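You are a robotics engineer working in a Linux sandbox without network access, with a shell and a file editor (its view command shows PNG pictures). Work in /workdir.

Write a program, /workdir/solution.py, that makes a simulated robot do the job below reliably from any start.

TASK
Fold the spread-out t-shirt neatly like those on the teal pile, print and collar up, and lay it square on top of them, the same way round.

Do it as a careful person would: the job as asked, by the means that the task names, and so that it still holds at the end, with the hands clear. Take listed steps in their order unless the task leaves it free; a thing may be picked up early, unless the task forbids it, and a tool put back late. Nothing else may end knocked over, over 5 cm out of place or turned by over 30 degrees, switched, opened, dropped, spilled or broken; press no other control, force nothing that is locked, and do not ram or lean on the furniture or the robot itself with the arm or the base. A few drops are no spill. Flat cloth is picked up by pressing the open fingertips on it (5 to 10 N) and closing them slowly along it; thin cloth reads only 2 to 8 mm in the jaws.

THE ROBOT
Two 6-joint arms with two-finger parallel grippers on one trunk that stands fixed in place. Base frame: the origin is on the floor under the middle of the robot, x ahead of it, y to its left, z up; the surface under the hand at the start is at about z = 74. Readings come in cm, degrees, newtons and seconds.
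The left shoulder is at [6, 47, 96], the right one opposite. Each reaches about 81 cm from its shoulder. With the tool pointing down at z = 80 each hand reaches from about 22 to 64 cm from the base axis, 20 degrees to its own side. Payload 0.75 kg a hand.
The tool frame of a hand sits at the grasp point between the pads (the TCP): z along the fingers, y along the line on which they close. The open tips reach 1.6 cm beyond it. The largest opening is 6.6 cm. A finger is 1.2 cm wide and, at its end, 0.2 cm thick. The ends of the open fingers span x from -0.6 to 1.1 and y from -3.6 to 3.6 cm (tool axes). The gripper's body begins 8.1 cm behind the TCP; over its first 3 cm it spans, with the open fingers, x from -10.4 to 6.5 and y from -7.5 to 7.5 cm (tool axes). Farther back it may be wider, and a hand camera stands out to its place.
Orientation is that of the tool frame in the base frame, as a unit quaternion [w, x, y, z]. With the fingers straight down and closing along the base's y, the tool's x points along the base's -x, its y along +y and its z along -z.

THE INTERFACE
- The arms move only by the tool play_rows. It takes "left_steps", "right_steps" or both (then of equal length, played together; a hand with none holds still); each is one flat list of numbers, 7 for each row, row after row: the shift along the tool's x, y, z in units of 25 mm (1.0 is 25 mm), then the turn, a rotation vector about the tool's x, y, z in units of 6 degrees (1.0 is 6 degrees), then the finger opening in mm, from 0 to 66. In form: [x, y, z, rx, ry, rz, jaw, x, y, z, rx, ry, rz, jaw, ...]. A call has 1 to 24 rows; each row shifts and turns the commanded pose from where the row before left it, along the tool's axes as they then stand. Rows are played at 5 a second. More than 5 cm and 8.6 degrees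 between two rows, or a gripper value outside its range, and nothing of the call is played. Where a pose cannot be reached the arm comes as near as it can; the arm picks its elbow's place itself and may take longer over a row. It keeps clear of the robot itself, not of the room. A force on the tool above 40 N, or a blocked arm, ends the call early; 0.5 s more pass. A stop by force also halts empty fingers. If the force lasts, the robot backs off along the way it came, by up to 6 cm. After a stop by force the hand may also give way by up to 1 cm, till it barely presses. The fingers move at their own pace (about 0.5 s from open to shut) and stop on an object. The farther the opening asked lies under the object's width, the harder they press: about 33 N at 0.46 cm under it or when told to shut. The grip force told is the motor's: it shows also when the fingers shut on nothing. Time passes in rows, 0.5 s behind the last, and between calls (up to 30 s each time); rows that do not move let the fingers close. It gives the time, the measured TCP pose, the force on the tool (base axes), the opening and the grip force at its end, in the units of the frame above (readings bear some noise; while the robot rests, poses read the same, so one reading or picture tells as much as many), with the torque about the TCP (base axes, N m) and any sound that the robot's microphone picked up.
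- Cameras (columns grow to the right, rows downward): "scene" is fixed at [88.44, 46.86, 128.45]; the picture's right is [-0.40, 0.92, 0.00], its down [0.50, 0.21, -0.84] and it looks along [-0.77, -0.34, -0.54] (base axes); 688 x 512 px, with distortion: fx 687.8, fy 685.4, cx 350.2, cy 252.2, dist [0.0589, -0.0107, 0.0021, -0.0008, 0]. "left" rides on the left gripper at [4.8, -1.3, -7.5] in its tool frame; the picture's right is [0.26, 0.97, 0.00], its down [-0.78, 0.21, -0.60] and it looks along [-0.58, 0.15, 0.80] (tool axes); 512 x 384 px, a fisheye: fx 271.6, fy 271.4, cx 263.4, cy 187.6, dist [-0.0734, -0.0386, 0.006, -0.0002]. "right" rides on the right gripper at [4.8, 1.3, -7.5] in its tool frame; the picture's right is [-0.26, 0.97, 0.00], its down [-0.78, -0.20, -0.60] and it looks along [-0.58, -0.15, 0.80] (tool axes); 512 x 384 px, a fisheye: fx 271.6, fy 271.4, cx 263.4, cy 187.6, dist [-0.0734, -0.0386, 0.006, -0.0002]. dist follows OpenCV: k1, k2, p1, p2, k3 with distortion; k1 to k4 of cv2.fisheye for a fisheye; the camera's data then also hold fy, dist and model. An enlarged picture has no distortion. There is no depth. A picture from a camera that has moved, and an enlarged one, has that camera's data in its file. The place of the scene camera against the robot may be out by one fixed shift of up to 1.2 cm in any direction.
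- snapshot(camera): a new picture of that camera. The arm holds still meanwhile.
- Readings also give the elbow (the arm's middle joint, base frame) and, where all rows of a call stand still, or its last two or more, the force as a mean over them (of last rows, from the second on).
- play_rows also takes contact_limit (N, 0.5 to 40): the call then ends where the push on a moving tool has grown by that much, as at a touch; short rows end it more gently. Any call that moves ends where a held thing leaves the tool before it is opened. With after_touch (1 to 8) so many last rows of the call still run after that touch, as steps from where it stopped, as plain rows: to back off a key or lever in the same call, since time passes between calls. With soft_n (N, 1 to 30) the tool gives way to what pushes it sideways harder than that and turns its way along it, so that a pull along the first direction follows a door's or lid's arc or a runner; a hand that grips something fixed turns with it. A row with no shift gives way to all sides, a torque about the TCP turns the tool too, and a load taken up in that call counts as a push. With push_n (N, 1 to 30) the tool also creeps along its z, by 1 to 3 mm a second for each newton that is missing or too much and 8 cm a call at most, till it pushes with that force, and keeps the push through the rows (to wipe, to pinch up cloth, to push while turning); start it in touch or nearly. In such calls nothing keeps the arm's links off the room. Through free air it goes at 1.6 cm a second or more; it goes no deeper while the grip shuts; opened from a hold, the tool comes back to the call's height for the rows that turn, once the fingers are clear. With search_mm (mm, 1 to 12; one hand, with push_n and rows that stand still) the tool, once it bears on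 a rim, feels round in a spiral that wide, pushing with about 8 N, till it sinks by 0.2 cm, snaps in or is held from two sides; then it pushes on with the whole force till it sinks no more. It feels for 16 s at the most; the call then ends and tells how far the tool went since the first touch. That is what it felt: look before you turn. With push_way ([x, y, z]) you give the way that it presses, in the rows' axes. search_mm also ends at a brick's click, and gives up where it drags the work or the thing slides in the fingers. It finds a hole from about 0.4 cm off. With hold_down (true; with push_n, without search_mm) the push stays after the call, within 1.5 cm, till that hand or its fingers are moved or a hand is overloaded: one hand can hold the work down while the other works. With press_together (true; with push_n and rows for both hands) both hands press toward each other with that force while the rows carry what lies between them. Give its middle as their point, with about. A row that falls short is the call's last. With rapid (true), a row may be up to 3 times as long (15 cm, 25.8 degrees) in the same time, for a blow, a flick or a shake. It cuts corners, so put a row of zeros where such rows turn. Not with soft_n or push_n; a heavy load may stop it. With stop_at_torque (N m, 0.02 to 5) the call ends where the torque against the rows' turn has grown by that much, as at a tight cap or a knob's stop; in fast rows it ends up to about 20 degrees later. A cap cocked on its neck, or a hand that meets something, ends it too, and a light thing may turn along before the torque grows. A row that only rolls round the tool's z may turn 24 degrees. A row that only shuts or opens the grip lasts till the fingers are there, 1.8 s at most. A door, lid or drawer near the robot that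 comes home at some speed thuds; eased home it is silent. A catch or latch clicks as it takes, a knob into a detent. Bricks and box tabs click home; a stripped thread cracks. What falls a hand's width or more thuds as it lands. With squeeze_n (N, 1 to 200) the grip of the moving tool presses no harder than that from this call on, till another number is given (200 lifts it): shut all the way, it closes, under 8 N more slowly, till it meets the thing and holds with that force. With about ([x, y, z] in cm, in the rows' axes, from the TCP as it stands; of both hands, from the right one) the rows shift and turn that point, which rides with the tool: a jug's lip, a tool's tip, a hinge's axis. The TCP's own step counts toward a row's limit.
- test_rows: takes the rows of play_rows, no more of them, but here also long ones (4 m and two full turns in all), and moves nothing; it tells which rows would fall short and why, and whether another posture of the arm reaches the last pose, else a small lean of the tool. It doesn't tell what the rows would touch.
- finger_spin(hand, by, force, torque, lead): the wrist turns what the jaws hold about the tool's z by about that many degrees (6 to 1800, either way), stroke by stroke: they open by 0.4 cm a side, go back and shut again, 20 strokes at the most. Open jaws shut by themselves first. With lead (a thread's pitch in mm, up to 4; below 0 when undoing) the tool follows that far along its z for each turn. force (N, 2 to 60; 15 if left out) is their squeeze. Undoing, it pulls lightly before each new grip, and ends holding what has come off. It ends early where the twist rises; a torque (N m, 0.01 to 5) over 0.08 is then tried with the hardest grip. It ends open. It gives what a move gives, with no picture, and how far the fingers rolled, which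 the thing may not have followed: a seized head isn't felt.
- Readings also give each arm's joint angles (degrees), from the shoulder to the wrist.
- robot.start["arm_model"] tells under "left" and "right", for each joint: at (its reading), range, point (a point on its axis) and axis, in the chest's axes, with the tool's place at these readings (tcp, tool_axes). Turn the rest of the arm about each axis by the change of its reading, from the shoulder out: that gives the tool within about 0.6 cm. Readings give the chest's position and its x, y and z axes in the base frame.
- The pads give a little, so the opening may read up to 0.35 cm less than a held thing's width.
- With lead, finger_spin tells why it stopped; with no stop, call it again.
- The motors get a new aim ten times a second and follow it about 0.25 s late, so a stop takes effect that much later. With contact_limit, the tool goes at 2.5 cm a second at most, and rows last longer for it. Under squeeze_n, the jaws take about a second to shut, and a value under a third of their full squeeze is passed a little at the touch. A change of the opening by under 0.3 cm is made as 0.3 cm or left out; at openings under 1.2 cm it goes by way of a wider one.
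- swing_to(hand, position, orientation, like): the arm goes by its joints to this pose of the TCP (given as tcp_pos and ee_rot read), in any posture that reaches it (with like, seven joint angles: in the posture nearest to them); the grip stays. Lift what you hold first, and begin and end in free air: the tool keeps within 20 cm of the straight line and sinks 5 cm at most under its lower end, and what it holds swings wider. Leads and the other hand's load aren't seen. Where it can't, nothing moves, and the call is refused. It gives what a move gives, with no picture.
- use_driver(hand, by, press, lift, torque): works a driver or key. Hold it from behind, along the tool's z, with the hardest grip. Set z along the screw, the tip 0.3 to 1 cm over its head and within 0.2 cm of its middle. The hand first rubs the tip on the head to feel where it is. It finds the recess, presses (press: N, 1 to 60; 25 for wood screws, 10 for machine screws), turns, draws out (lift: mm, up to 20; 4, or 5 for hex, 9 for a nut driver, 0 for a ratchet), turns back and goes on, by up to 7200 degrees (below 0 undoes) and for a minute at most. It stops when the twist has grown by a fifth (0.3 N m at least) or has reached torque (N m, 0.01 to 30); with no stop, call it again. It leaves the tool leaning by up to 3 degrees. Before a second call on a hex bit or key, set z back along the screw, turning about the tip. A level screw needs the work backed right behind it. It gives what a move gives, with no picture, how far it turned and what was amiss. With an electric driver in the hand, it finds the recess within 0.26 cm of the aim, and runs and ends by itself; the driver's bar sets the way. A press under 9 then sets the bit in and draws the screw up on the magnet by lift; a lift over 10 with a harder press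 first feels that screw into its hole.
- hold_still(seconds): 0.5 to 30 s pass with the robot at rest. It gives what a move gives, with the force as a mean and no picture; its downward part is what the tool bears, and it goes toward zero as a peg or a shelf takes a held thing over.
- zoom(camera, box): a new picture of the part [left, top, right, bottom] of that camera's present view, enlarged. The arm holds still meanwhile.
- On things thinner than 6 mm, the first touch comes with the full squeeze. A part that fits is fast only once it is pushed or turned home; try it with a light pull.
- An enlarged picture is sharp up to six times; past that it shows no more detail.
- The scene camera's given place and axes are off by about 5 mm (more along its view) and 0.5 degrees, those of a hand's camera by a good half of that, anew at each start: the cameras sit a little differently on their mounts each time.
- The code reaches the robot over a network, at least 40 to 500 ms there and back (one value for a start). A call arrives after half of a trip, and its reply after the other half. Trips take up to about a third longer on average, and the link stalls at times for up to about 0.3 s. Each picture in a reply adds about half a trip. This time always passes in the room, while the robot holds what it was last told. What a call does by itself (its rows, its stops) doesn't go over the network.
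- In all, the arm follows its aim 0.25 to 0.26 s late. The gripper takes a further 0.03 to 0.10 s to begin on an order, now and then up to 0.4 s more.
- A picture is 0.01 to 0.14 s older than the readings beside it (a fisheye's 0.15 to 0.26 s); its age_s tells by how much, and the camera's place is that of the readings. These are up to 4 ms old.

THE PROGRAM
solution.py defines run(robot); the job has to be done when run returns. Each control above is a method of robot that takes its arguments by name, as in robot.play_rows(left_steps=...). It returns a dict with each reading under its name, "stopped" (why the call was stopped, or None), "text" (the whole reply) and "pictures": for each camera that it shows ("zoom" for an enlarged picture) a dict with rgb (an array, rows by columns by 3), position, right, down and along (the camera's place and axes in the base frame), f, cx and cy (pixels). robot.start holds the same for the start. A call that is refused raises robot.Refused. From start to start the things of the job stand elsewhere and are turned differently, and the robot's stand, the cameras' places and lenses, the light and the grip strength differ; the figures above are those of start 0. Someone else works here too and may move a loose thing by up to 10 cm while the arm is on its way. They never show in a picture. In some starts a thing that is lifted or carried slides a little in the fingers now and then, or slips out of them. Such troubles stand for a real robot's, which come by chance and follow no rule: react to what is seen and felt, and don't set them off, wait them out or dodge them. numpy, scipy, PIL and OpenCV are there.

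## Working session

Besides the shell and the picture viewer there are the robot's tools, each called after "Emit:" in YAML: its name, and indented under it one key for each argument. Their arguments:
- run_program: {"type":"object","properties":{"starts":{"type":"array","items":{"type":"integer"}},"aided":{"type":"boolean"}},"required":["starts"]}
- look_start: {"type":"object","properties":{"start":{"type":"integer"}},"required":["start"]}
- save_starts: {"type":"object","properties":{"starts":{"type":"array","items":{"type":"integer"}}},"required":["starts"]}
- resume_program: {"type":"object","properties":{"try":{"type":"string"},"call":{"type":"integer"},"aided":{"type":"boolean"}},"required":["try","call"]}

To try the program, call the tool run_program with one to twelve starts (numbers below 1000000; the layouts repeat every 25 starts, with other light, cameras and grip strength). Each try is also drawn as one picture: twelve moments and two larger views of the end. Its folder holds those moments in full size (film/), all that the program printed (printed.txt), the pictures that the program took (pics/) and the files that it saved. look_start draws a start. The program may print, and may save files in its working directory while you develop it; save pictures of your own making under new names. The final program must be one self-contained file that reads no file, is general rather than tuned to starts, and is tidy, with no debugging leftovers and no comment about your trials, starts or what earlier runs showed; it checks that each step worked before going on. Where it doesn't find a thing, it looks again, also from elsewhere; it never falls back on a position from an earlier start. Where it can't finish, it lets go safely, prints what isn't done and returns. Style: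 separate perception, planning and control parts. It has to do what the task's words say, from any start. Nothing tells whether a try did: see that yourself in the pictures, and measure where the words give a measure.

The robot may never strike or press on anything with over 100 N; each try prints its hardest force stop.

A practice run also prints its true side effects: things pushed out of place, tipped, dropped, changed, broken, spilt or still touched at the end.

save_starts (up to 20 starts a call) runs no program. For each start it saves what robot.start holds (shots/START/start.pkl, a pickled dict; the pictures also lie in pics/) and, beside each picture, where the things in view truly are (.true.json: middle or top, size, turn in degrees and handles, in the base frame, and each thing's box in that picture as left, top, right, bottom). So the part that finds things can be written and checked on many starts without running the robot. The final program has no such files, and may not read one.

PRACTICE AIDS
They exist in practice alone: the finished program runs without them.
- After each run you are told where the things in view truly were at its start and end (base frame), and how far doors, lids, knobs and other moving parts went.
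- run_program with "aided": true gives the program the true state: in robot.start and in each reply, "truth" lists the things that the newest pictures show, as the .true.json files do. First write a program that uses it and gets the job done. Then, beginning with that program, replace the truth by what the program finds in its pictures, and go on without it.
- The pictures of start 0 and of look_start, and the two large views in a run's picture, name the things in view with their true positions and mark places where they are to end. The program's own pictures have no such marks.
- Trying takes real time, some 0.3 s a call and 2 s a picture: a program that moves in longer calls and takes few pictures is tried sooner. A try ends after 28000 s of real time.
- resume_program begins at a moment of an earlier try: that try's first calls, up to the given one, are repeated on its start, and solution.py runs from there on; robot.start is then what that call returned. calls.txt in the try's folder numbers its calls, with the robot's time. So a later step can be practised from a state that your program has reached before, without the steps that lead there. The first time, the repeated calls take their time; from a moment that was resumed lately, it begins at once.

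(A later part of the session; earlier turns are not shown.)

```bash
cd /workdir; cat src/d_control.py src/e_job.py src/z_debug.py
```

```text
# ---------------------------------------------------------------- control

class Arms:
    """Moves the hands through true poses, and tells where they are and whether they hold cloth."""

    MAX_ROWS, MAX_SHIFT, MAX_TURN = 24, 4.9, 8.4
    CLOSING = (0, .13, .26, .39, .52, .65, 1, 1, 1)  # a small last step would be left out, and the grip be weak

    def __init__(self, robot, calibration):
        self.robot, self.calibration, self.reading = robot, calibration, robot.start
        self.trail = []
        self.aim = {hand: Pose(*self.read(hand), min(10 * self.reading[f"{hand}_opening"], OPEN)) for hand in HANDS}

    def read(self, hand):
        w, x, y, z = self.reading[f"{hand}_ee_rot"]
        rot = Rotation.from_quat([x, y, z, w]).as_matrix()
        return np.array(self.reading[f"{hand}_tcp_pos"]) + TCP_TO_TIP * rot[:, 2], rot

    def pose(self, hand):
        return Pose(*self.calibration.shifted(hand, *self.read(hand), 1), self.aim[hand].jaw)

    def tips(self):
        return {hand: self.pose(hand).tip for hand in HANDS}

    def holds(self, hand):
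        return (self.aim[hand].jaw == 0 and self.reading[f"{hand}_opening"] > 0.08
                and self.reading[f"{hand}_grasp_force"] > 2)

    def follow(self, paths, step=4.4, trim=(0, 0, 0), **options):
        """Go through paths of equal length. `trim` is the share of the present lag to make up for, by axis."""
        poses = {}
        for hand, path in paths.items():
            lag = np.clip(self.aim[hand].tip - self.read(hand)[0], -2.5, 2.5) * trim
            poses[hand] = [self.aim[hand]]
            for pose in path:
                tip, rot = self.calibration.shifted(hand, pose.tip, pose.rot, -1)
                poses[hand].append(Pose(tip + lag, rot, pose.jaw))
        rows = []
        for legs in zip(*[zip(path, path[1:]) for path in poses.values()]):
            count = max(max(np.linalg.norm(b.tip - a.tip) / step, np.linalg.norm(turn_between(a.rot, b.rot)) / 7.5)
                        for a, b in legs)
            for share in np.linspace(0, 1, int(count) + 2)[1:]:
                rows.append({hand: self._between(hand, a, b, share) for hand, (a, b) in zip(poses, legs)})
        return self._play(rows, options)

    @staticmethod
    def _between(hand, first, second, share):
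        tip = first.tip + share * (second.tip - first.tip)
        rot = first.rot @ turn(share * turn_between(first.rot, second.rot))
        return Pose(tip, lean(hand, tip, rot), first.jaw + share * (second.jaw - first.jaw))

    def _step(self, hand, pose):
        """The seven numbers that take a hand's aim toward a pose."""
        aim = self.aim[hand]
        twist = turn_between(aim.rot, pose.rot)
        twist *= min(1, self.MAX_TURN / max(np.linalg.norm(twist), 1e-9))
        rot = aim.rot @ turn(twist)
        swing = TCP_TO_TIP * (rot[:, 2] - aim.rot[:, 2])
        shift = pose.tip - aim.tip - swing
        shift *= min(1, self.MAX_SHIFT / max(np.linalg.norm(shift), 1e-9))
        self.aim[hand] = Pose(aim.tip + shift + swing, rot, float(np.clip(pose.jaw, 0, OPEN)))
        return [float(value) for value in (*aim.rot.T @ shift / 2.5, *twist / 6, self.aim[hand].jaw)]

    def _play(self, rows, options):
        """Play rows, going on past those that fall short. False if a force, a loss or repeated stops ended it."""
        stops = 0
        while rows:
            batch = rows[:self.MAX_ROWS]
            steps = {f"{hand}_steps": [value for row in batch for value in self._step(hand, row[hand])]
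                     for hand in batch[0]}
            self.reading = self.robot.play_rows(**steps, **options)
            stopped = self.reading["stopped"] or ""
            early = re.search(r"(?:stopped in|the arm can:) row (\d+)", self.reading["text"])
            done = int(np.clip(int(early.group(1)), 1, len(batch))) if early else len(batch)
            last, rows = batch[done - 1], rows[done:]
            if early or stopped or "push_n" in options:
                for hand, pose in last.items():
                    self.aim[hand] = Pose(*self.read(hand), pose.jaw)
            if "push_n" in options and rows:
                sunk = {hand: self.aim[hand].tip[2] - pose.tip[2] for hand, pose in last.items()}
                rows = [{hand: raised(pose, sunk[hand]) for hand, pose in row.items()} for row in [last] * 2 + rows]
            stops += bool(early)
            if (stopped and not ("left the tool" in stopped and "push_n" in options)) or stops > 8:
                return False
        return True

    def travel(self, goals):
        """Rise clear of the cloth, then go to poses in free air."""
        paths = {}
        for hand, goal in goals.items():
            here = self.pose(hand)
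            clear = raised(here, float(np.clip(TABLE + 15 - here.tip[2], 0, 8)))
            paths[hand] = [clear, goal, goal]
        if not self.follow(paths):
            raise Unfinished("an arm was stopped on its way")

    def hover(self, poses):
        """Come to rest above poses, from the outside so that the hands keep apart while they turn."""
        above = {hand: raised(pose, 7) for hand, pose in poses.items()}
        outward = 4 * unit(above["left"].tip - above["right"].tip)
        self.travel({hand: pose._replace(tip=pose.tip + side * outward + 4 * UP)
                     for (hand, pose), side in zip(sorted(above.items()), (LEFT, RIGHT))})
        self.follow({hand: [pose, pose] for hand, pose in above.items()})

    def press(self, paths, force, rest):
        """Set the fingertips on the first poses of paths, then go along them while pressing down."""
        self.follow({hand: [raised(path[0], 2), raised(path[0], 0.6)] for hand, path in paths.items()})
        return self.follow({hand: [raised(path[0], 0.2)] * rest + [raised(pose, 0.2) for pose in path[1:]]
                            for hand, path in paths.items()}, trim=(1, 1, 0.7), push_n=force)

    def pinch(self, grips):
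        """Press the open fingers on the cloth, close them slowly and lift a little. Returns the hands that got none."""
        self.press({hand: [Pose(pose.tip + shift * share, pose.rot, pose.jaw * (1 - share)) for share in self.CLOSING]
                    for hand, (pose, shift) in grips.items()}, force=6, rest=6)
        self.follow({hand: [Pose(pose.tip + shift + 2 * UP, pose.rot, 0)] for hand, (pose, shift) in grips.items()})
        self.trail = [{hand: self.pose(hand) for hand in HANDS}]
        return [hand for hand in grips if not self.holds(hand)]

    def carry(self, paths, step=4.4):
        """Go through paths with the cloth. If a hand loses it, take it back the way it came and let go."""
        arrived = self.follow(paths, step)
        ahead = [dict(zip(paths, poses)) for poses in zip(*paths.values())]
        gone = np.argmin([np.linalg.norm(poses["left"].tip - self.pose("left").tip) for poses in ahead])
        self.trail += ahead[:gone + 1]
        if arrived and all(self.holds(hand) for hand in HANDS):
            return True
        self.follow({hand: [poses[hand] for poses in self.trail[::-1]] for hand in HANDS}, step)
        self.let_go()
        return False

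    def let_go(self, hands=HANDS):
        """Lift the fingertips off, open them and rise."""
        poses = {hand: self.pose(hand) for hand in hands}
        self.follow({hand: [raised(pose, 1.5), raised(pose, 1.8)._replace(jaw=40), raised(pose, 6)._replace(jaw=40)]
                     for hand, pose in poses.items()})

    def views(self, cameras=HANDS + ("scene",), pictures=None):
        """New pictures, or given ones, of the robot as it stands."""
        return [View(camera, (pictures or self.robot.snapshot(camera=camera)["pictures"])[camera],
                     self.read(camera) if camera in HANDS else None) for camera in cameras]


# ---------------------------------------------------------------- the job

class Job:
    TRIES = 3

    def __init__(self, robot):
        self.calibration = Calibration()
        self.arms = Arms(robot, self.calibration)
        self.start_pictures = robot.start["pictures"]
        self.shirt = self.pile = self.sight = None
        self.width = self.length = 0.0

    def look_from(self, viewpoints):
        views = []
        for viewpoint in viewpoints:
            self.arms.travel(view_poses(viewpoint))
            views += self.arms.views()
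        return views

    def well_seen(self):
        return min(self.sight.support(self.shirt, [self.pile]), self.sight.support(self.pile, [self.shirt])) > 0.6

    def survey(self):
        """Find shirt and pile, calibrate the robot on them and take the pile's measures."""
        views = self.arms.views(self.start_pictures, self.start_pictures)
        for _ in range(self.TRIES):
            self.sight = Sight(views + self.look_from(VIEWPOINTS), self.calibration)
            self.shirt = find_spread_shirt(self.sight)
            self.pile = find_pile(self.sight, self.shirt)
            self.sight.fit([self.shirt, self.pile], calibrate=True, scales=(1, .7, .5, .4, .3, .3, .3))
            if self.well_seen():
                _, length, width = self.pile.box()
                self.width, self.length = width + 0.8, length + 0.7
                self.shirt.keep_shape(0)
                self.pile.keep_shape(0)
                return
            views = []
        raise Unfinished("no spread shirt and pile were found")

    def observe(self, *outcomes):
        """Find shirt and pile again, from more places if need be. The shirt is as before or like one of `outcomes`."""
        expected = [(shirt, self.pile) for shirt in (self.shirt, *outcomes)]
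        for viewpoints in (VIEWPOINTS[1:], VIEWPOINTS):
            self.sight = Sight(self.look_from(viewpoints), self.calibration)
            _, self.shirt, self.pile = max((find_again(self.sight, *pair) for pair in expected), key=lambda x: x[0])
            if self.well_seen():
                return
        raise Unfinished("the shirt doesn't lie as it should")

    def approach(self, poses):
        """Hover over poses and check that the shirt still lies as it was seen; if not, look for it again."""
        self.arms.hover(poses)
        if Sight(self.arms.views(), self.calibration).agreement([self.shirt, self.pile]) > 0.6:
            return True
        self.observe()
        return False

    def slide_to(self, station):
        station = clear_of_pile(station, self.shirt, self.pile)
        paths = plan_slide(self.shirt, station)
        if not self.approach({hand: path[0] for hand, path in paths.items()}):
            return
        self.arms.press(paths, force=3, rest=5)
        start, tips = self.shirt.frame, self.arms.tips()
        holds = {hand: start.local(path[0].tip) for hand, path in paths.items()}
        yaw = yaw_of(tips["left"] - tips["right"]) - yaw_of(holds["left"] - holds["right"])
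        self.shirt.place(Frame(tips["right"] - Frame((0, 0), yaw)(*holds["right"]), yaw))
        self.observe()

    def grasp(self, grips):
        """Pinch the cloth with both hands, a little farther in for a hand that misses."""
        if not self.approach({hand: grip.pose for hand, grip in grips.items()}):
            return False
        missed = self.arms.pinch(grips)
        if missed:
            self.arms.let_go(missed)
            again = {hand: Grip(pose._replace(tip=pose.tip + shift), shift) for hand, (pose, shift) in grips.items()}
            missed = self.arms.pinch({hand: again[hand] for hand in missed})
        if missed:
            self.arms.let_go()
            self.observe()
        return not missed

    def plan_side_fold(self, side):
        """Fold so that the width comes right and the collar stays near the middle."""
        shirt, half = self.shirt, self.width / 2

        def line(u):
            return half + (np.clip(0.6 * (half - shirt.fold_line(-side, u)), -1, 1) if shirt.is_folded(-side) else 0)

        offsets = {hand: self.sight.local_offset(shirt, shirt.frame(u, side * v))
                   for hand, (u, v) in SideFold.edge_points(shirt).items()}
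        return SideFold(shirt, side, line, offsets)

    def fold_side(self, side):
        for _ in range(2 * self.TRIES):
            fold = self.plan_side_fold(side)
            if not fold.within_reach():
                self.slide_to(SIDE_STATIONS[side])
            elif self.grasp(fold.grips):
                if self.arms.carry(fold.carry(self.arms.tips())):
                    self.arms.follow(fold.release(), trim=(1, 1, 0.7))
                self.observe(self.shirt.copy().expect(Garment.SIDE[side], self.width / 2, 3)
                             .expect(Garment.HEIGHT, 1.2, 0))
                if self.shirt.is_folded(side):
                    return
        raise Unfinished("the side of the shirt could not be folded")

    def fold_across(self):
        for _ in range(2 * self.TRIES):
            fold = FoldAcross(self.shirt, self.length)
            if not fold.within_reach():
                self.slide_to(ACROSS_STATION)
            elif self.grasp(fold.grips):
                spine = fold.spine(fold.drawn(self.shirt))
                if self.arms.carry(fold.lift(), step=3.5):
                    spine = fold.spine(find_hem(Sight(self.arms.views(), self.calibration), fold.drawn(self.shirt)))
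                    if self.arms.carry(fold.carry(spine), step=3.5):
                        self.arms.follow(fold.release(spine), trim=(1, 1, 1))
                parcel = folded(self.shirt.size, self.width, self.length, 2.2)
                self.observe(parcel.place(Frame(spine(-parcel.start, 0), spine.yaw)))
                if self.shirt.start > 0:
                    return
        raise Unfinished("the shirt could not be folded in half")

    def lay_on_pile(self):
        if self.pile.distance(self.shirt.outline()).min() < 1 or self.sight.protrusion(self.shirt, [self.pile]) > 4:
            raise Unfinished("the folded shirt is untidy")
        for _ in range(2 * self.TRIES):
            transfer = Transfer(self.shirt)
            if self.grasp(transfer.grips):
                if self.arms.carry(joined(transfer.lift(), transfer.carry(self.pile)), step=3.5):
                    self.arms.views()
                    self.arms.follow(transfer.lower(self.pile), step=2.5)
                    self.arms.follow(transfer.release(self.pile), trim=(1, 1, 0.7))
                    self.sight = Sight(self.look_from(VIEWPOINTS[1:]), self.calibration)
                    return
                self.observe()
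        raise Unfinished("the folded shirt could not be taken up")


def run(robot):
    job = Job(robot)
    steps = [("find the shirt and the pile", job.survey),
             ("fold the left side", lambda: job.fold_side(LEFT)),
             ("fold the right side", lambda: job.fold_side(RIGHT)),
             ("fold the shirt in half", job.fold_across),
             ("lay it on the pile", job.lay_on_pile)]
    for number, (_, step) in enumerate(steps):
        try:
            step()
        except (Unfinished, robot.Refused) as reason:
            print(f"Stopped: {reason}. Not done: {', '.join(name for name, _ in steps[number:])}.")
            job.arms.let_go()
            return
    print("The shirt is folded and lies on the pile.")


# ================================================================ DEBUG
import pickle as _pk, time as _tm, builtins as _bi, traceback as _tb
_LOG = []
_T0 = _tm.time()
_REC = {'shots': [], 'states': []}
np.set_printoptions(linewidth=200, suppress=True)
def log(*a):
    if not _LOG: _LOG.append(open('log.txt', 'w'))
    _bi.print(*a, file=_LOG[0], flush=True)
def _things(r):
    t = r.get('truth') or []
    return t['things'] if isinstance(t, dict) else t
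class _Proxy:
    def __init__(s, robot):
        s.r = robot; s.start = robot.start; s.Refused = robot.Refused; s.n = 0; s.job = None; s.truth = {}; s.note(robot.start)
    def note(s, r):
        for t in _things(r):
            if 'own_corners' in t: s.truth['shirt'] = t
            elif 'size' in t: s.truth['pile%d' % (t['centre'][2] > 76)] = t
    def snapshot(s, camera):
        r = s.r.snapshot(camera=camera); s.n += 1; s.note(r)
        p = dict(r['pictures'][camera]); p['rgb'] = cv2.imencode('.jpg', p['rgb'], [cv2.IMWRITE_JPEG_QUALITY, 97, cv2.IMWRITE_JPEG_SAMPLING_FACTOR, cv2.IMWRITE_JPEG_SAMPLING_FACTOR_444])[1]
        _REC['shots'].append((s.n, camera, p, s.job.arms.read(camera) if camera in HANDS else None, dict(s.truth)))
        return r
    def play_rows(s, **k):
        import sys
        f = sys._getframe(1); names = []
        while f and len(names) < 6:
            if f.f_code.co_name not in ('_play', 'follow', 'wrapped', '<lambda>', '<listcomp>'): names.append(f.f_code.co_name)
            if f.f_code.co_name == 'run': break
            f = f.f_back
        r = s.r.play_rows(**k); s.n += 1; s.note(r); a = s.job.arms; a.reading = r
        o = f"[{s.n} t={r['time_s']:.1f} real={_tm.time()-_T0:.0f}] {'<'.join(names[:3])} rows={max(len(v) for kk, v in k.items() if 'steps' in kk)//7} {r['stopped'] or ''}"
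        for h in HANDS:
            if h + '_steps' in k:
                p, R = a.read(h)
                o += f"\n    {h[0]} p={a.pose(h).tip.round(1)} dp={(p-a.aim[h].tip).round(1)} tilt={tilt(R):.0f} F={np.round(r.get(h+'_mean force', r[h+'_force']),0)} op={r[h+'_opening']} g={r[h+'_grasp_force']} q={[int(v) for v in r[h+'_joint angles']]}"
        for l in r['text'].split('\n'):
            if not l.startswith(('left_', 'right_', 'chest', 'time_s', 'left joints', 'right joints', 'stops so far')): o += '\n    >> ' + l[:220]
        log(o); return r
def _state(job, tag):
    px = job.arms.robot; g = job.shirt
    _REC['states'].append((tag, len(_REC['shots']), g.values.copy() if g else None, job.pile.values.copy() if job.pile else None, {k: v.copy() for k, v in job.calibration.values.items()}, dict(px.truth)))
    if g is None or job.sight is None: return
    pts, miss = job.sight.border_of(g, [job.pile]); m = np.sort(miss) if len(miss) > 10 else np.zeros(11)
    log(f"STATE {tag} shots={len(_REC['shots'])} pose={g.values[:3].round(1)} size={g.size:.3f} h={g.values[4]:.1f} folds={g.values[5:].round(1)} sup={job.sight.support(g,[job.pile]):.2f}/{job.sight.support(job.pile,[g]):.2f} miss={m[5]:.1f}..{m[-6]:.1f} pile={job.pile.middle[:2].round(1)} {job.pile.box()[0].yaw:.1f}")
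    T = px.truth.get('shirt')
    if g.start > 0:
        b, L, W = g.box(); log(f"   PARCEL at {b.origin[:2].round(1)} yaw {wrap(b.yaw):.1f} L={L:.1f} W={W:.1f} out={job.sight.protrusion(g, [job.pile]):.1f} print={job.sight.print_on(g)[0]:.0f}")
    if T and tag == 'final':
        P = px.truth['pile1']; F = Frame(P['centre'], P['yaw'] + 90); C = np.array(T['corners'])
        log('   ONPILE centre', F.local(T['centre']).round(1), 'corners', sorted(np.c_[F.local(C), C[:, 2]].round(1).tolist()), 'neck', F.local(T['neck']).round(1), 'top', T['top_z'], 'open', T['lies_open'], 'pile', P['centre'], P['yaw'])
    elif T: log('   TRUE', g.frame.local(np.array(T['own_corners'] + [T['neck']])).round(1).tolist(), 'top', T['top_z'])
def _wrap(cls, name, after):
    f = getattr(cls, name)
    def wrapped(self, *a, **k):
        out = f(self, *a, **k); after(self, out, *a); return out
    setattr(cls, name, wrapped)
_wrap(Job, 'survey', lambda j, o: (_state(j, 'survey'), log('   target', round(j.width, 1), round(j.length, 1), 'top', round(j.pile.top, 1), {k: v.round(1).tolist() for k, v in j.calibration.values.items()})))
_wrap(Job, 'observe', lambda j, o, *a: _state(j, 'observe'))
_wrap(Job, 'lay_on_pile', lambda j, o: _state(j, 'final'))
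_wrap(Sight, 'agreement', lambda s, o, g: log('   agreement %.2f' % o))
_wrap(Sight, 'local_offset', lambda s, o, g, p: log('   offset', o[:2].round(1)))
_JOB = []
def _carry(f, o, spine):
    j = _JOB[0]; T = j.arms.robot.truth.get('shirt')
    _REC['states'].append(('lifted', len(_REC['shots']), j.shirt.values.copy(), j.pile.values.copy(), j.calibration.values, dict(j.arms.robot.truth)))
    log('   hem spine', spine.origin[:2].round(1), round(spine.yaw, 1), 'hem x', round(spine(f.strip_length - f.length - f.BEND, 0)[0], 1), 'TRUE', np.array(T['own_corners'][:2])[:, :2].tolist() if T else '')
_wrap(FoldAcross, 'carry', _carry)
_init = Job.__init__
def _job_init(self, robot):
    robot.job = self; _JOB.append(self); _init(self, robot)
Job.__init__ = _job_init
_run = run
def run(robot):
    px = _Proxy(robot)
    try:
        _run(px)
    except Exception:
        log(_tb.format_exc()); raise
    finally:
        try: _state(px.job, 'end')
        except Exception: log(_tb.format_exc())
        _pk.dump((robot.start, _REC), open('rec.pkl', 'wb'))
```

```bash
cd /workdir; ls runs | tail -20; ls dev; cat dev/tab.py; cat dev/rv.py; for s in 6 1 4; do echo "== $s"; grep -E "STATE|PARCEL|ONPILE|TRUE|hem spine|agree|>>|offset" runs/018_start$s/log.txt | cut -c1-260; done
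```

```text
011_start4
011_start5
012_start1
013_start2
014_start5
015_start0
016_start0
016_start1
016_start2
016_start3
016_start4
016_start5
017_start0
017_start5
018_start0
018_start1
018_start4
018_start6
018_start7
018_start8
all.py
base.py
cal.pkl
cal.py
cal2.py
cam.py
cmp.py
e1.py
e10.py
e2.py
e3.py
e4.py
e5.py
e6.py
e7.py
e8.py
e9.py
fe.py
grid.py
mock.py
per.py
rv.py
sheet.py
sv.py
t1.py
t2.py
t3.py
t4.py
t5.py
tab.py
x1.py
import re,sys,numpy as np
exec(open('/workdir/src/a_head.py').read())
run=sys.argv[1]
for s in sys.argv[2].split(','):
    L=open(f'/workdir/runs/{run}_start{s}/log.txt').read().split('\n'); F=None; out=[]; tag=None
    print('== start',s)
    for l in L:
        m=re.match(r'STATE.*pose=\[(.*?)\].*folds=\[(.*?)\]',l)
        if m:
            v=[float(x) for x in m.group(1).split()]; G=Frame(v[:2],v[2])
            if out: print('\n'.join(out)); print('   -> origin moved',F.local(G.origin).round(1),'collar',(F.local(G(45,0))-[45,0]).round(1),'folds',' '.join(m.group(2).split())); out=[]
            F=G
        m=re.match(r'\[\d+ .*?\] (\S+) rows=(\d+)',l)
        if m:
            tag=m.group(1) if re.search(sys.argv[3] if len(sys.argv)>3 else 'pinch|^fold_side',m.group(1)) else None
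            if tag: out.append(f'  {tag[:12]:12}{m.group(2):>3}')
        m=re.match(r'    ([lr]) p=\[(.*?)\] dp=\[(.*?)\] tilt=(\d+) F=\[(.*?)\] op=(\S+) g=(\S+)',l)
        if m and tag:
            p=np.array([float(x) for x in m.group(2).split()]); q=F.local(p)
            out[-1]+=f' | {m.group(1)} {q[0]:5.1f} {q[1]:5.1f} {p[2]:5.1f} t{m.group(4):>2} Fz{m.group(5).split()[2]:>4} op{m.group(6):>5} g{m.group(7):>5}'
"""rv.py run starts state-indices [res] [cols]: top-down mosaics of the recorded states"""
import sys,pickle,glob
exec(open('/workdir/src/a_head.py').read()+open('/workdir/src/b_perception.py').read())
def load(run,s): return pickle.load(open(glob.glob(f'/workdir/runs/{run}*_start{s}/rec.pkl')[0],'rb'))
def view(shot):
    n,cam,p,pose,truth=shot; p=dict(p); p['rgb']=cv2.imdecode(p['rgb'],1); v=View(cam,p,pose); v.rgb=p['rgb']; return v
def garment(vals): g=Garment(); g.values=vals.copy(); return g
def calib(c): k=Calibration(); k.values=c; return k
def mosaic(views,cal,F,ur,vr,z,res):
    us=np.arange(ur[1],ur[0],-res); vs=np.arange(vr[1],vr[0],-res); U,V=np.meshgrid(us,vs,indexing='ij')
    pts=F.origin+U.reshape(-1,1)*F.u+V.reshape(-1,1)*F.v+z*UP; acc=0; ws=1e-12
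    for v in views:
        im=np.stack([v.sample(v.rgb[...,c].astype(np.float32),pts,cal) for c in (2,1,0)],-1)
        ok=v.sample(cv2.erode((v.labels!=0).astype(np.float32),np.ones((5,5))),pts,cal)>.99
        d=pts-v.position; r=np.linalg.norm(d,axis=1); w=ok*(v.lens[0,0]/r*(d[:,2]/r)**2)**10
        gain=190/np.percentile(v.rgb[...,1],85); acc=acc+im*w[:,None]*gain; ws=ws+w
    return np.clip(acc/ws[:,None]*1.15,0,255).reshape(*U.shape,3).astype(np.uint8)
if __name__=='__main__':
    res=float(sys.argv[4]) if len(sys.argv)>4 else .2; ims=[]; idx=[int(i) for i in sys.argv[3].split(',')]; R=float(sys.argv[6]) if len(sys.argv)>6 else 28
    for s in sys.argv[2].split(','):
        st,rec=load(sys.argv[1],s)
        for i in idx:
            try: tag,n,gv,pv,c,T=rec['states'][i]
            except IndexError: ims.append(ims[0]*0); continue
            g=garment(pv if tag in('final','end') and 'shirt' in T and T['shirt']['centre'][2]>77 else gv); F=Frame(g.middle,g.frame.yaw)
            im=mosaic([view(x) for x in rec['shots'][n-6:n]],calib(c),F,(-R,R),(-R,R),g.top-.3+(1.5 if g.top>77 else 0),res)
            for q in F.local(g.outline(1.5)): cv2.circle(im,(int((R-q[1])/res),int((R-q[0])/res)),1,(0,0,255),-1)
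            cv2.putText(im,f'{s}:{i} {tag}',(3,14),0,.5,(255,0,0),1); ims.append(im)
    cols=int(sys.argv[5]) if len(sys.argv)>5 else len(idx)
    while len(ims)%cols: ims.append(ims[0]*0)
    cv2.imwrite('/workdir/pics/s.png',np.vstack([np.hstack(ims[i:i+cols]) for i in range(0,len(ims),cols)]))
== 6
STATE survey shots=9 pose=[27.1 24.5 -6.4] size=0.997 h=0.3 folds=[ 99.  99.  99.  99. -99. -99.] sup=1.00/1.00 miss=-0.6..0.6 pile=[ 38.6 -23.3] 2.7
   TRUE [[-0.7, -16.6], [-0.5, 16.8], [34.2, 25.2], [33.8, -25.4], [42.7, -0.1]] top 74.8
   offset [0.3 0.2]
   offset [-0.  -0.1]
   agreement 1.00
STATE observe shots=18 pose=[38.4 -3.  59.8] size=0.997 h=0.3 folds=[ 99.  99.  99.  99. -99. -99.] sup=1.00/1.00 miss=-0.9..0.5 pile=[ 38.6 -23.3] 2.2
   TRUE [[-0.3, -15.9], [-0.2, 17.3], [34.4, 25.7], [34.3, -24.5], [42.9, 0.8]] top 74.7
   offset [0.  0.1]
   offset [ 0.1 -0.1]
   agreement 0.99
STATE observe shots=27 pose=[37.  -3.  61.9] size=0.997 h=1.2 folds=[ 14.5  17.7  99.   99.  -99.  -99. ] sup=0.95/1.00 miss=-1.5..6.2 pile=[ 38.6 -23.3] 2.2
   TRUE [[-0.2, -15.8], [0.1, 15.3], [34.7, 23.5], [34.4, -24.7], [43.0, 0.6]] top 77.3
   offset [0.3 0.1]
   offset [-0.1  0.1]
   agreement 0.91
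STATE observe shots=36 pose=[31.6 -5.8 85.6] size=0.997 h=1.2 folds=[ 12.6  14.   99.   99.  -99.  -99. ] sup=0.97/1.00 miss=-1.4..0.9 pile=[ 38.6 -23.3] 2.3
   TRUE [[0.1, -16.0], [1.1, 12.2], [35.1, 15.1], [34.7, -24.7], [43.6, 0.5]] top 74.7
   offset [0.2 0.2]
   offset [-0.1  0. ]
   agreement 0.98
STATE observe shots=45 pose=[32.5 -6.8 82.9] size=0.997 h=1.2 folds=[ 13.1  18.1   7.8   6.9 -99.  -99. ] sup=0.98/1.00 miss=-1.8..0.4 pile=[ 38.6 -23.3] 2.4
   TRUE [[0.8, 0.0], [1.4, 13.6], [35.4, 18.6], [34.0, 8.5], [43.5, 1.0]] top 76.2
   agreement 0.91
STATE observe shots=63 pose=[ 71.2   0.3 169.8] size=0.997 h=1.2 folds=[ 12.8  18.4   3.6   7.7 -99.  -99. ] sup=0.66/1.00 miss=-6.0..3.0 pile=[ 38.6 -23.3] 2.6
   TRUE [[6.8, 7.2], [18.2, 18.6], [38.8, 19.9], [36.0, 4.9], [45.4, 0.9]] top 78.1
   agreement 0.72
STATE observe shots=72 pose=[ 67.8  -0.9 170.8] size=0.997 h=1.2 folds=[  9.1  12.7   7.3   8.9 -99.  -99. ] sup=0.69/0.99 miss=-3.7..4.3 pile=[ 38.6 -23.3] 2.1
   TRUE [[3.3, 1.3], [11.2, 14.7], [34.7, 18.8], [34.4, 4.0], [44.4, -0.6]] top 77.4
   agreement 0.70
    >> right hand out of reach, approached as far as the arm can: row 1 (row 1: the arm would meet the robot's body; short by 0.6 cm and 0.0 degrees)
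    >> right hand out of reach, approached as far as the arm can: row 1 (row 1: the arm would meet the robot's body; short by 1.3 cm and 1.0 degrees)
    >> right hand out of reach, approached as far as the arm can: row 1 (row 1: the arm would meet the robot's body; short by 1.1 cm and 1.0 degrees)
    >> right hand out of reach, approached as far as the arm can: row 1 (row 1: the arm would meet the robot's body; short by 1.2 cm and 1.0 degrees)
    >> right hand out of reach, approached as far as the arm can: row 1 (row 1: the arm would meet the robot's body; short by 1.2 cm and 1.0 degrees)
    >> right hand out of reach, approached as far as the arm can: row 1 (row 1: the arm would meet the robot's body; short by 1.2 cm and 1.0 degrees)
    >> right hand out of reach, approached as far as the arm can: row 1 (row 1: the arm would meet the robot's body; short by 1.2 cm and 1.0 degrees)
    >> right hand out of reach, approached as far as the arm can: row 1 (row 1: the arm would meet the robot's body; short by 1.2 cm and 1.0 degrees)
    >> right hand out of reach, approached as far as the arm can: row 1 (row 1: the arm would meet the robot's body; short by 1.2 cm and 1.0 degrees)
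STATE observe shots=81 pose=[ 67.   -1.3 169.7] size=0.997 h=1.2 folds=[  9.2  12.2   8.   10.1 -99.  -99. ] sup=0.71/1.00 miss=-3.6..4.0 pile=[ 38.6 -23.3] 2.0
   TRUE [[3.2, -0.2], [10.1, 14.3], [33.6, 19.3], [34.3, 4.4], [44.5, -1.6]] top 77.2
   agreement 0.72
STATE observe shots=90 pose=[ 69.    1.7 180.4] size=0.997 h=1.2 folds=[  8.6  10.    7.7  10.2 -99.  -99. ] sup=0.72/0.97 miss=-4.3..4.3 pile=[ 38.6 -23.3] 2.1
   TRUE [[4.2, 1.0], [11.6, 13.8], [37.7, 15.6], [34.5, 3.3], [44.5, -1.3]] top 77.8
   agreement 0.75
    >> stopped in row 12 (right hand): the force on the tool passed its limit at 40 N (the readings are from after the stop); the commanded pose is now the measured one
STATE observe shots=99 pose=[ 67.7   1.  178.4] size=0.997 h=1.2 folds=[  9.7   9.2   7.9  10.7 -99.  -99. ] sup=0.77/0.97 miss=-3.6..3.4 pile=[ 38.6 -23.3] 2.3
   TRUE [[3.2, -0.4], [9.5, 13.4], [36.0, 16.2], [34.3, 3.7], [44.5, -1.8]] top 77.7
   agreement 0.73
    >> stopped in row 12 (right hand): the force on the tool passed its limit at 40 N (the readings are from after the stop) (hand on the robot's body); the commanded pose is now the measured one
STATE observe shots=108 pose=[ 65.8   0.4 177.8] size=0.997 h=1.2 folds=[  9.5   8.6   9.2  12.  -99.  -99. ] sup=0.83/0.95 miss=-3.5..3.4 pile=[ 38.6 -23.3] 2.2
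   TRUE [[2.4, -2.0], [7.0, 12.2], [33.9, 15.9], [34.0, 3.0], [44.1, -3.3]] top 77.8
STATE end shots=108 pose=[ 65.8   0.4 177.8] size=0.997 h=1.2 folds=[  9.5   8.6   9.2  12.  -99.  -99. ] sup=0.83/0.95 miss=-3.5..3.4 pile=[ 38.6 -23.3] 2.2
   TRUE [[2.4, -2.0], [7.0, 12.2], [33.9, 15.9], [34.0, 3.0], [44.1, -3.3]] top 77.8
== 1
STATE survey shots=9 pose=[21.6 13.5  1.3] size=0.998 h=0.3 folds=[ 99.  99.  99.  99. -99. -99.] sup=1.00/1.00 miss=-0.4..0.4 pile=[ 32.8 -28.7] 2.3
   TRUE [[0.1, -16.4], [-0.1, 16.9], [34.5, 25.5], [34.8, -24.9], [43.5, 0.3]] top 74.8
   offset [0.2 0.2]
   offset [-0.  -0.1]
   agreement 1.00
STATE observe shots=18 pose=[39.  -3.8 60.3] size=0.998 h=0.3 folds=[ 99.  99.  99.  99. -99. -99.] sup=1.00/1.00 miss=-0.8..0.4 pile=[ 32.8 -28.7] 1.9
   TRUE [[0.3, -16.7], [0.3, 16.5], [34.6, 25.4], [34.9, -24.6], [43.4, 0.6]] top 74.7
   offset [-0.   0.1]
   offset [ 0.3 -0. ]
   agreement 0.99
STATE observe shots=27 pose=[37.7 -4.3 61.6] size=0.998 h=0.3 folds=[ 99.  99.  99.  99. -99. -99.] sup=1.00/1.00 miss=-1.2..1.4 pile=[ 32.8 -28.7] 1.8
   TRUE [[0.4, -16.3], [0.3, 15.6], [34.8, 24.0], [35.0, -24.3], [43.2, 1.1]] top 76.3
   offset [ 0.5 -0.2]
   offset [ 0.9 -0.2]
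   agreement 0.99
STATE observe shots=36 pose=[37.  -4.4 64.2] size=0.998 h=1.2 folds=[  9.5   8.   99.   99.  -99.  -99. ] sup=1.00/1.00 miss=-1.7..0.6 pile=[ 32.8 -28.7] 1.8
   TRUE [[0.3, -16.7], [0.7, 3.4], [33.1, -6.5], [34.9, -25.0], [43.3, 0.4]] top 76.0
   offset [0.3 0.1]
   offset [-0. -0.]
   agreement 1.00
STATE observe shots=45 pose=[31.7 -5.6 85.5] size=0.998 h=1.2 folds=[  9.7   7.7  99.   99.  -99.  -99. ] sup=1.00/1.00 miss=-1.5..0.4 pile=[ 32.8 -28.6] 1.8
   TRUE [[0.3, -17.1], [0.3, 4.3], [33.2, -6.7], [34.8, -25.3], [43.6, -0.0]] top 76.0
   offset [0.2 0.1]
   offset [ 0.1 -0. ]
   agreement 1.00
STATE observe shots=54 pose=[31.9 -6.4 82.8] size=0.998 h=1.2 folds=[  9.    7.7   9.9   9.7 -99.  -99. ] sup=1.00/1.00 miss=-1.8..0.3 pile=[ 32.8 -28.7] 1.7
   TRUE [[1.0, -3.5], [0.3, 3.5], [32.8, -6.7], [34.3, 3.6], [43.4, -0.3]] top 76.9
   agreement 1.00
STATE observe shots=63 pose=[ 71.1  -1.4 177. ] size=0.998 h=1.2 folds=[  8.7   7.3  10.6   9.8 -99.  -99. ] sup=0.97/1.00 miss=-1.6..0.8 pile=[ 32.8 -28.7] 1.9
   TRUE [[1.5, -4.1], [1.2, 3.6], [33.3, -7.3], [34.5, 3.0], [43.7, -0.3]] top 76.9
   agreement 1.00
   hem spine [41.2  1.1] -4.5 hem x 57.9 TRUE [[57.9, 3.2], [58.1, -4.4]]
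STATE observe shots=75 pose=[22.1  2.4 -4.2] size=0.998 h=1.9 folds=[ 9.7  9.4 10.2  9.2 19.8 20.5] sup=0.97/1.00 miss=-1.6..1.3 pile=[ 32.8 -28.7] 2.0
   PARCEL at [42.1  0.7] yaw -3.3 L=24.9 W=19.3 out=1.3 print=61
   TRUE [[35.7, 3.5], [36.3, -4.1], [33.8, 5.1], [38.0, 2.0], [44.9, 0.2]] top 77.4
   agreement 1.00
STATE final shots=87 pose=[22.1  2.4 -4.2] size=0.998 h=1.9 folds=[ 9.7  9.4 10.2  9.2 19.8 20.5] sup=0.00/0.47 miss=0.0..0.0 pile=[ 32.8 -28.7] 2.0
   PARCEL at [42.1  0.7] yaw -3.3 L=24.9 W=19.3 out=inf print=0
   ONPILE centre [-2.6 -1.1] corners [[-13.0, -9.8, 79.8], [-12.4, 9.3, 79.5], [8.6, -11.7, 76.5], [9.6, 9.8, 78.9]] neck [10.5 -1.8] top 81.8 open 0.35 pile [33.1, -27.5, 77.1] -89.0
STATE end shots=87 pose=[22.1  2.4 -4.2] size=0.998 h=1.9 folds=[ 9.7  9.4 10.2  9.2 19.8 20.5] sup=0.00/0.47 miss=0.0..0.0 pile=[ 32.8 -28.7] 2.0
   PARCEL at [42.1  0.7] yaw -3.3 L=24.9 W=19.3 out=inf print=0
   TRUE [[14.5, -28.0], [15.6, -35.8], [18.6, -29.8], [19.1, -28.6], [23.8, -29.9]] top 81.8
== 4
STATE survey shots=9 pose=[26.8 15.9 10.6] size=0.998 h=0.3 folds=[ 99.  99.  99.  99. -99. -99.] sup=1.00/1.00 miss=-0.6..0.4 pile=[ 38.3 -23.3] 2.6
   TRUE [[-0.5, -16.3], [-0.2, 17.0], [34.4, 25.3], [34.1, -25.2], [43.1, 0.0]] top 74.8
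   offset [0.1 0.1]
   offset [-0.  -0.2]
   agreement 0.98
STATE observe shots=18 pose=[38.8 -3.2 59.6] size=0.998 h=0.3 folds=[ 99.  99.  99.  99. -99. -99.] sup=1.00/1.00 miss=-0.8..0.5 pile=[ 38.3 -23.3] 2.2
   TRUE [[-0.1, -16.2], [0.2, 17.0], [34.7, 25.5], [34.1, -24.8], [43.0, 0.4]] top 74.7
   offset [0. 0.]
   offset [ 0.2 -0.1]
   agreement 0.99
STATE observe shots=27 pose=[36.5 -3.  59.6] size=0.998 h=1.2 folds=[  6.6  10.8  99.   99.  -99.  -99. ] sup=1.00/1.00 miss=-2.3..0.5 pile=[ 38.3 -23.3] 2.2
   TRUE [[-0.1, -16.2], [0.8, 4.1], [35.3, -3.0], [34.5, -24.9], [42.8, 0.5]] top 76.8
   offset [ 0.3 -0. ]
   offset [-0.  0.]
   agreement 0.98
STATE observe shots=36 pose=[33.1 -6.1 86.6] size=0.998 h=1.2 folds=[  7.8  10.3  99.   99.  -99.  -99. ] sup=1.00/1.00 miss=-2.0..0.5 pile=[ 38.3 -23.3] 2.2
   TRUE [[0.1, -16.4], [1.1, 3.9], [35.9, -3.0], [34.7, -25.0], [43.3, 0.4]] top 76.7
   offset [0.4 0.1]
   offset [ 0.  -0.1]
   agreement 0.98
STATE observe shots=45 pose=[35.  -6.7 83.9] size=0.998 h=1.2 folds=[  9.1  11.4   8.9   6.6 -99.  -99. ] sup=1.00/1.00 miss=-2.2..0.8 pile=[ 38.3 -23.3] 2.2
   TRUE [[0.2, -2.9], [1.2, 5.1], [36.0, -2.0], [33.8, 6.9], [43.3, 1.3]] top 76.7
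   agreement 1.00
STATE observe shots=54 pose=[ 70.8   0.7 180.9] size=0.998 h=1.2 folds=[  9.8   9.6   8.7   7.9 -99.  -99. ] sup=0.96/1.00 miss=-2.1..0.6 pile=[ 38.3 -23.3] 2.2
   TRUE [[1.0, -3.2], [2.6, 3.7], [36.7, -3.8], [34.8, 5.3], [43.8, 0.3]] top 76.4
   agreement 1.00
   hem spine [41.5 -0.8] 0.1 hem x 58.0 TRUE [[58.4, 3.4], [56.8, -3.3]]
STATE observe shots=66 pose=[20.2 -0.2  0.1] size=0.998 h=2.5 folds=[10.3  9.4  9.6  9.6 21.4 21.1] sup=1.00/1.00 miss=-1.3..1.0 pile=[ 38.3 -23.2] 2.2
   PARCEL at [41.5  0.2] yaw -0.9 L=23.8 W=19.4 out=0.9 print=63
   TRUE [[38.2, 3.6], [36.1, -3.0], [37.6, 3.7], [30.7, 2.1], [44.9, 0.4]] top 77.5
   agreement 1.00
STATE final shots=78 pose=[20.2 -0.2  0.1] size=0.998 h=2.5 folds=[10.3  9.4  9.6  9.6 21.4 21.1] sup=0.10/0.57 miss=0.7..1.8 pile=[ 38.3 -23.2] 2.2
   PARCEL at [41.5  0.2] yaw -0.9 L=23.8 W=19.4 out=1.7 print=0
   ONPILE centre [-1.7 -1.4] corners [[-12.0, 7.6, 79.4], [-11.6, -11.0, 80.5], [7.8, 11.6, 76.9], [9.3, -12.3, 76.5]] neck [11.  -0.4] top 81.4 open 0.35 pile [38.1, -22.5, 77.1] -89.0
STATE end shots=78 pose=[20.2 -0.2  0.1] size=0.998 h=2.5 folds=[10.3  9.4  9.6  9.6 21.4 21.1] sup=0.10/0.57 miss=0.7..1.8 pile=[ 38.3 -23.2] 2.2
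   PARCEL at [41.5  0.2] yaw -0.9 L=23.8 W=19.4 out=1.7 print=0
   TRUE [[22.5, -20.8], [22.0, -28.9], [24.3, -24.6], [22.9, -20.8], [28.8, -22.5]] top 81.4
```

```bash
cd /workdir; python3 dev/tab.py 018 6,1,4 | cut -c1-230 | head -150
```

```text
== start 6
  press<pinch<  3 | l  31.8  23.8  75.4 t 1 Fz  1. op  4.0 g  0.1 | r   2.1  14.9  75.1 t 2 Fz  1. op 4.02 g  0.0
  press<pinch< 14 | l  32.2  23.5  74.5 t 1 Fz 11. op 0.35 g  3.2 | r   2.3  14.5  74.2 t 2 Fz  8. op 0.51 g  3.5
  pinch<grasp<  1 | l  32.2  23.6  75.5 t 2 Fz -3. op 0.32 g  2.3 | r   1.4  14.5  74.4 t 3 Fz -3. op 0.46 g  2.4
   -> origin moved [-0.7  1.2] collar [-0.7  2.9] folds 14.5 17.7 99. 99. -99. -99.
  press<pinch<  3 | l  32.5 -23.6  74.8 t 2 Fz  2. op 3.97 g  0.0 | r   2.8 -14.7  75.0 t 0 Fz  1. op  4.0 g  0.1
  press<pinch< 14 | l  32.4 -23.5  74.7 t 1 Fz  7. op 0.38 g  4.3 | r   2.3 -14.9  74.2 t 1 Fz  8. op 0.54 g  4.1
  pinch<grasp<  1 | l  32.8 -22.4  74.8 t 3 Fz -1. op 0.35 g  4.1 | r   1.5 -14.2  74.4 t 2 Fz -3. op 0.49 g  3.5
  fold_side<ru  6 | l  32.5   5.8  76.4 t 2 Fz -1. op 2.46 g  0.0 | r   1.8  -0.6  75.8 t 4 Fz -2. op 2.48 g  0.1
   -> origin moved [-0.9 -1. ] collar [-1.  -3.1] folds 13.1 18.1 7.8 6.9 -99. -99.
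  press<pinch<  3 | l  42.8  -7.8  75.2 t 9 Fz  1. op 4.05 g  0.0 | r  42.6  11.8  75.5 t 9 Fz  1. op 3.94 g  0.0
  press<pinch< 14 | l  42.5  -7.6  74.7 t 9 Fz 10. op 0.51 g  3.3 | r  42.4  11.4  75.0 t 8 Fz  8. op  0.0 g 15.8
  pinch<grasp<  1 | l  42.4  -8.1  75.3 t 8 Fz -2. op  0.3 g 21.3 | r  41.3  11.7  75.3 t 7 Fz -2. op  0.0 g 15.9
  press<pinch<  3 | r  40.9  11.0  75.4 t 9 Fz  1. op  4.0 g  0.1
  press<pinch< 14 | r  41.2  11.0  75.0 t 9 Fz  1. op  4.0 g  0.1
  press<pinch< 15 | r  41.2  11.0  75.0 t 9 Fz  1. op  4.0 g  0.0
  press<pinch< 16 | r  41.4  11.1  75.0 t 9 Fz  0. op  4.0 g  0.0
  press<pinch< 17 | r  41.3  11.2  75.0 t 9 Fz  1. op  4.0 g  0.0
  press<pinch< 18 | r  41.3  11.2  74.9 t 9 Fz  2. op  4.0 g  0.1
  press<pinch< 19 | r  41.3  11.2  74.9 t 9 Fz  1. op  4.0 g  0.0
  press<pinch< 20 | r  41.3  11.2  74.9 t 9 Fz  2. op  4.0 g  0.0
  press<pinch< 21 | r  41.3  11.2  74.9 t 9 Fz  1. op  4.0 g  0.1
  press<pinch< 22 | r  41.3  11.2  74.9 t 9 Fz  1. op  4.0 g  0.0
  pinch<grasp<  1 | r  41.3  11.2  75.3 t 8 Fz -1. op  0.0 g 16.6
   -> origin moved [0.7 0.5] collar [ 0.7 -0.3] folds 9.2 12.2 8. 10.1 -99. -99.
  press<pinch<  3 | l  42.4  -8.9  75.2 t 9 Fz  2. op  4.0 g  0.0 | r  41.9   9.9  75.4 t 8 Fz  2. op 4.02 g  0.1
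  press<pinch< 14 | l  42.2  -8.7  74.7 t10 Fz  6. op 0.38 g 20.4 | r  42.8   9.3  74.0 t 7 Fz  1. op 0.57 g  0.1
  pinch<grasp<  1 | l  42.3  -9.3  75.6 t 8 Fz -4. op 0.38 g 20.8 | r  42.3   9.3  75.7 t 7 Fz -2. op  0.0 g 16.4
  press<pinch<  3 | r  42.1   8.7  75.5 t 9 Fz  1. op  4.0 g  0.1
  press<pinch< 14 | r  41.6   8.0  74.1 t 9 Fz  6. op  0.0 g 16.3
  pinch<grasp<  1 | r  41.8   8.9  74.9 t 7 Fz -2. op  0.0 g 16.8
   -> origin moved [1.3 0.7] collar [ 1.3 -0.9] folds 9.7 9.2 7.9 10.7 -99. -99.
  press<pinch<  3 | l  41.9  -9.4  75.7 t 9 Fz  2. op 3.97 g  0.1 | r  42.6   8.6  75.0 t 8 Fz  1. op  4.0 g  0.1
  press<pinch< 14 | l  42.0  -9.3  74.7 t10 Fz  4. op 0.49 g  4.2 | r  42.6   8.5  74.1 t 8 Fz  1. op 0.57 g  0.2
  pinch<grasp<  1 | l  42.0  -9.7  75.7 t 8 Fz -2. op 0.46 g  3.0 | r  42.7   8.5  75.5 t 7 Fz -2. op  0.0 g 17.0
  press<pinch<  3 | r  42.3   7.8  75.4 t 9 Fz  1. op  4.0 g  0.0
  press<pinch< 14 | r  41.6   7.2  74.2 t 9 Fz  8. op  0.0 g 16.3
  pinch<grasp<  1 | r  41.8   8.2  74.7 t 7 Fz -2. op  0.0 g 16.2
   -> origin moved [1.9 0.7] collar [1.9 0.2] folds 9.5 8.6 9.2 12. -99. -99.
== start 1
  press<pinch<  3 | l  32.3  24.2  75.2 t 0 Fz  2. op  4.0 g  0.0 | r   2.5  14.9  74.6 t 5 Fz  4. op  4.0 g  0.1
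  press<pinch< 14 | l  32.3  23.5  74.5 t 1 Fz  8. op 0.33 g  3.5 | r   2.3  14.7  74.6 t 5 Fz  7. op  0.4 g 21.3
  pinch<grasp<  1 | l  32.2  23.7  75.5 t 2 Fz -3. op 0.29 g  2.5 | r   1.6  14.6  75.1 t 4 Fz -0. op 0.39 g 20.7
   -> origin moved [-1.1  0.9] collar [-1.1  1.9] folds 99. 99. 99. 99. -99. -99.
  press<pinch<  3 | l  32.4  23.1  75.1 t 0 Fz  1. op 4.05 g  0.0 | r   2.4  14.6  74.8 t 4 Fz  1. op 4.03 g  0.1
  press<pinch< 14 | l  32.3  22.8  74.5 t 1 Fz 11. op 0.38 g  5.2 | r   2.6  14.1  74.6 t 4 Fz  8. op 0.53 g  2.9
  pinch<grasp<  1 | l  32.2  23.0  75.5 t 2 Fz -3. op 0.29 g  2.6 | r   2.0  13.9  74.7 t 4 Fz -0. op  0.5 g  2.6
  fold_side<ru  6 | l  32.3  -5.1  75.9 t 1 Fz  1. op 2.49 g  0.0 | r   2.1   3.6  75.9 t 4 Fz  1. op 2.54 g  0.0
   -> origin moved [-0.4  0.6] collar [-0.5  2.6] folds 9.5 8. 99. 99. -99. -99.
  press<pinch<  3 | l  32.5 -23.7  74.8 t 1 Fz  2. op 3.95 g  0.7 | r   2.6 -14.8  75.0 t 8 Fz  2. op 3.97 g  0.2
  press<pinch< 14 | l  32.2 -23.4  74.7 t 1 Fz  7. op 0.44 g  3.3 | r   2.7 -14.7  74.6 t 8 Fz  7. op 0.38 g  5.5
  pinch<grasp<  1 | l  32.6 -22.6  74.7 t 2 Fz -2. op 0.26 g 20.7 | r   1.7 -14.4  74.6 t 7 Fz -0. op 0.35 g  5.0
  fold_side<ru  6 | l  32.4   3.5  76.2 t 2 Fz -2. op 2.46 g  0.1 | r   2.0  -1.3  76.0 t 3 Fz -2. op 2.54 g  0.0
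   -> origin moved [-0.8 -0.3] collar [-0.8 -2.4] folds 9. 7.7 9.9 9.7 -99. -99.
  press<pinch<  3 | l  42.7  -8.5  75.1 t10 Fz  1. op  3.9 g  0.1 | r  42.1   6.6  75.3 t14 Fz  1. op  3.9 g  0.1
  press<pinch< 14 | l  42.3  -8.2  74.6 t10 Fz  8. op 0.42 g  3.2 | r  42.2   6.0  74.7 t14 Fz  8. op 0.51 g  4.3
  pinch<grasp<  1 | l  42.3  -8.9  74.9 t 8 Fz -2. op  0.4 g  2.5 | r  42.5   6.3  75.0 t12 Fz -1. op 0.49 g  4.2
   -> origin moved [49.1 -1.2] collar [-40.9  -0.3] folds 9.7 9.4 10.2 9.2 19.8 20.5
  press<pinch<  3 | l  21.5   6.7  75.7 t 9 Fz  1. op  5.4 g  0.1 | r  21.2  -6.8  75.5 t14 Fz  1. op 5.66 g  0.2
  press<pinch< 14 | l  21.9   6.2  75.1 t10 Fz  9. op 0.75 g 13.4 | r  21.9  -6.4  75.0 t15 Fz  8. op 0.75 g 12.2
  pinch<grasp<  1 | l  21.4   6.7  75.4 t 9 Fz -1. op 0.72 g 13.1 | r  21.6  -6.9  75.5 t14 Fz -1. op 0.72 g 11.3
   -> origin moved [0. 0.] collar [0. 0.] folds 9.7 9.4 10.2 9.2 19.8 20.5
== start 4
  press<pinch<  3 | l  31.8  24.1  75.3 t 1 Fz  2. op  4.0 g  0.0 | r   2.4  14.1  75.1 t 0 Fz  6. op  4.0 g  0.1
  press<pinch< 14 | l  32.3  23.5  74.4 t 1 Fz  8. op 0.22 g 33.5 | r   2.4  14.6  75.1 t 0 Fz  7. op 0.32 g 33.1
  pinch<grasp<  1 | l  32.2  23.6  75.5 t 1 Fz -3. op 0.18 g 32.4 | r   1.8  14.6  75.1 t 1 Fz  1. op 0.32 g 32.5
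  fold_side<ru  6 | l  32.4  -5.2  76.1 t 1 Fz  1. op 2.48 g  0.0 | r   2.0   3.9  75.8 t 1 Fz  0. op 2.56 g  0.4
   -> origin moved [-1.   2.1] collar [-1.   2.1] folds 6.6 10.8 99. 99. -99. -99.
  press<pinch<  3 | l  32.4 -23.7  74.6 t 2 Fz  2. op  4.0 g  0.2 | r   2.5 -15.0  75.2 t 6 Fz  2. op  4.0 g  1.1
  press<pinch< 14 | l  32.2 -23.6  74.6 t 2 Fz  8. op 0.22 g 33.5 | r   2.6 -14.6  75.2 t 7 Fz  7. op  0.4 g  4.9
  pinch<grasp<  1 | l  32.6 -22.5  74.6 t 2 Fz -2. op 0.22 g 32.6 | r   2.0 -14.2  75.2 t 6 Fz  1. op  0.4 g  4.5
  fold_side<ru  6 | l  32.7   5.0  76.1 t 1 Fz  0. op 2.52 g  0.1 | r   2.1  -3.7  76.1 t 3 Fz -2. op 2.45 g  0.1
   -> origin moved [-0.5 -1.9] collar [-0.5 -4.1] folds 9.1 11.4 8.9 6.6 -99. -99.
  press<pinch<  3 | l  43.1  -6.8  75.4 t11 Fz  2. op  4.0 g  0.1 | r  42.0   8.9  75.2 t10 Fz  2. op 3.92 g  0.1
  press<pinch< 14 | l  42.3  -6.3  74.6 t11 Fz  8. op 0.32 g  4.9 | r  41.8   8.1  75.0 t10 Fz  9. op  0.4 g  5.3
  pinch<grasp<  1 | l  42.5  -7.2  74.8 t10 Fz -2. op 0.32 g  3.8 | r  42.3   8.5  75.2 t 9 Fz -1. op  0.4 g  4.9
   -> origin moved [50.6  0.1] collar [-39.4   0.7] folds 10.3 9.4 9.6 9.6 21.4 21.1
  press<pinch<  3 | l  22.7   7.4  75.7 t11 Fz  2. op 5.58 g  0.1 | r  22.0  -6.4  75.7 t10 Fz  3. op 5.69 g  0.0
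  press<pinch< 14 | l  23.3   6.7  75.1 t12 Fz  9. op 0.65 g 21.4 | r  22.9  -6.0  75.5 t11 Fz  9. op 0.68 g 26.0
  pinch<grasp<  1 | l  22.8   7.1  75.5 t11 Fz -1. op 0.65 g 21.1 | r  22.6  -6.5  75.7 t10 Fz  0. op 0.68 g 26.2
   -> origin moved [0. 0.] collar [0. 0.] folds 10.3 9.4 9.6 9.6 21.4 21.1
```

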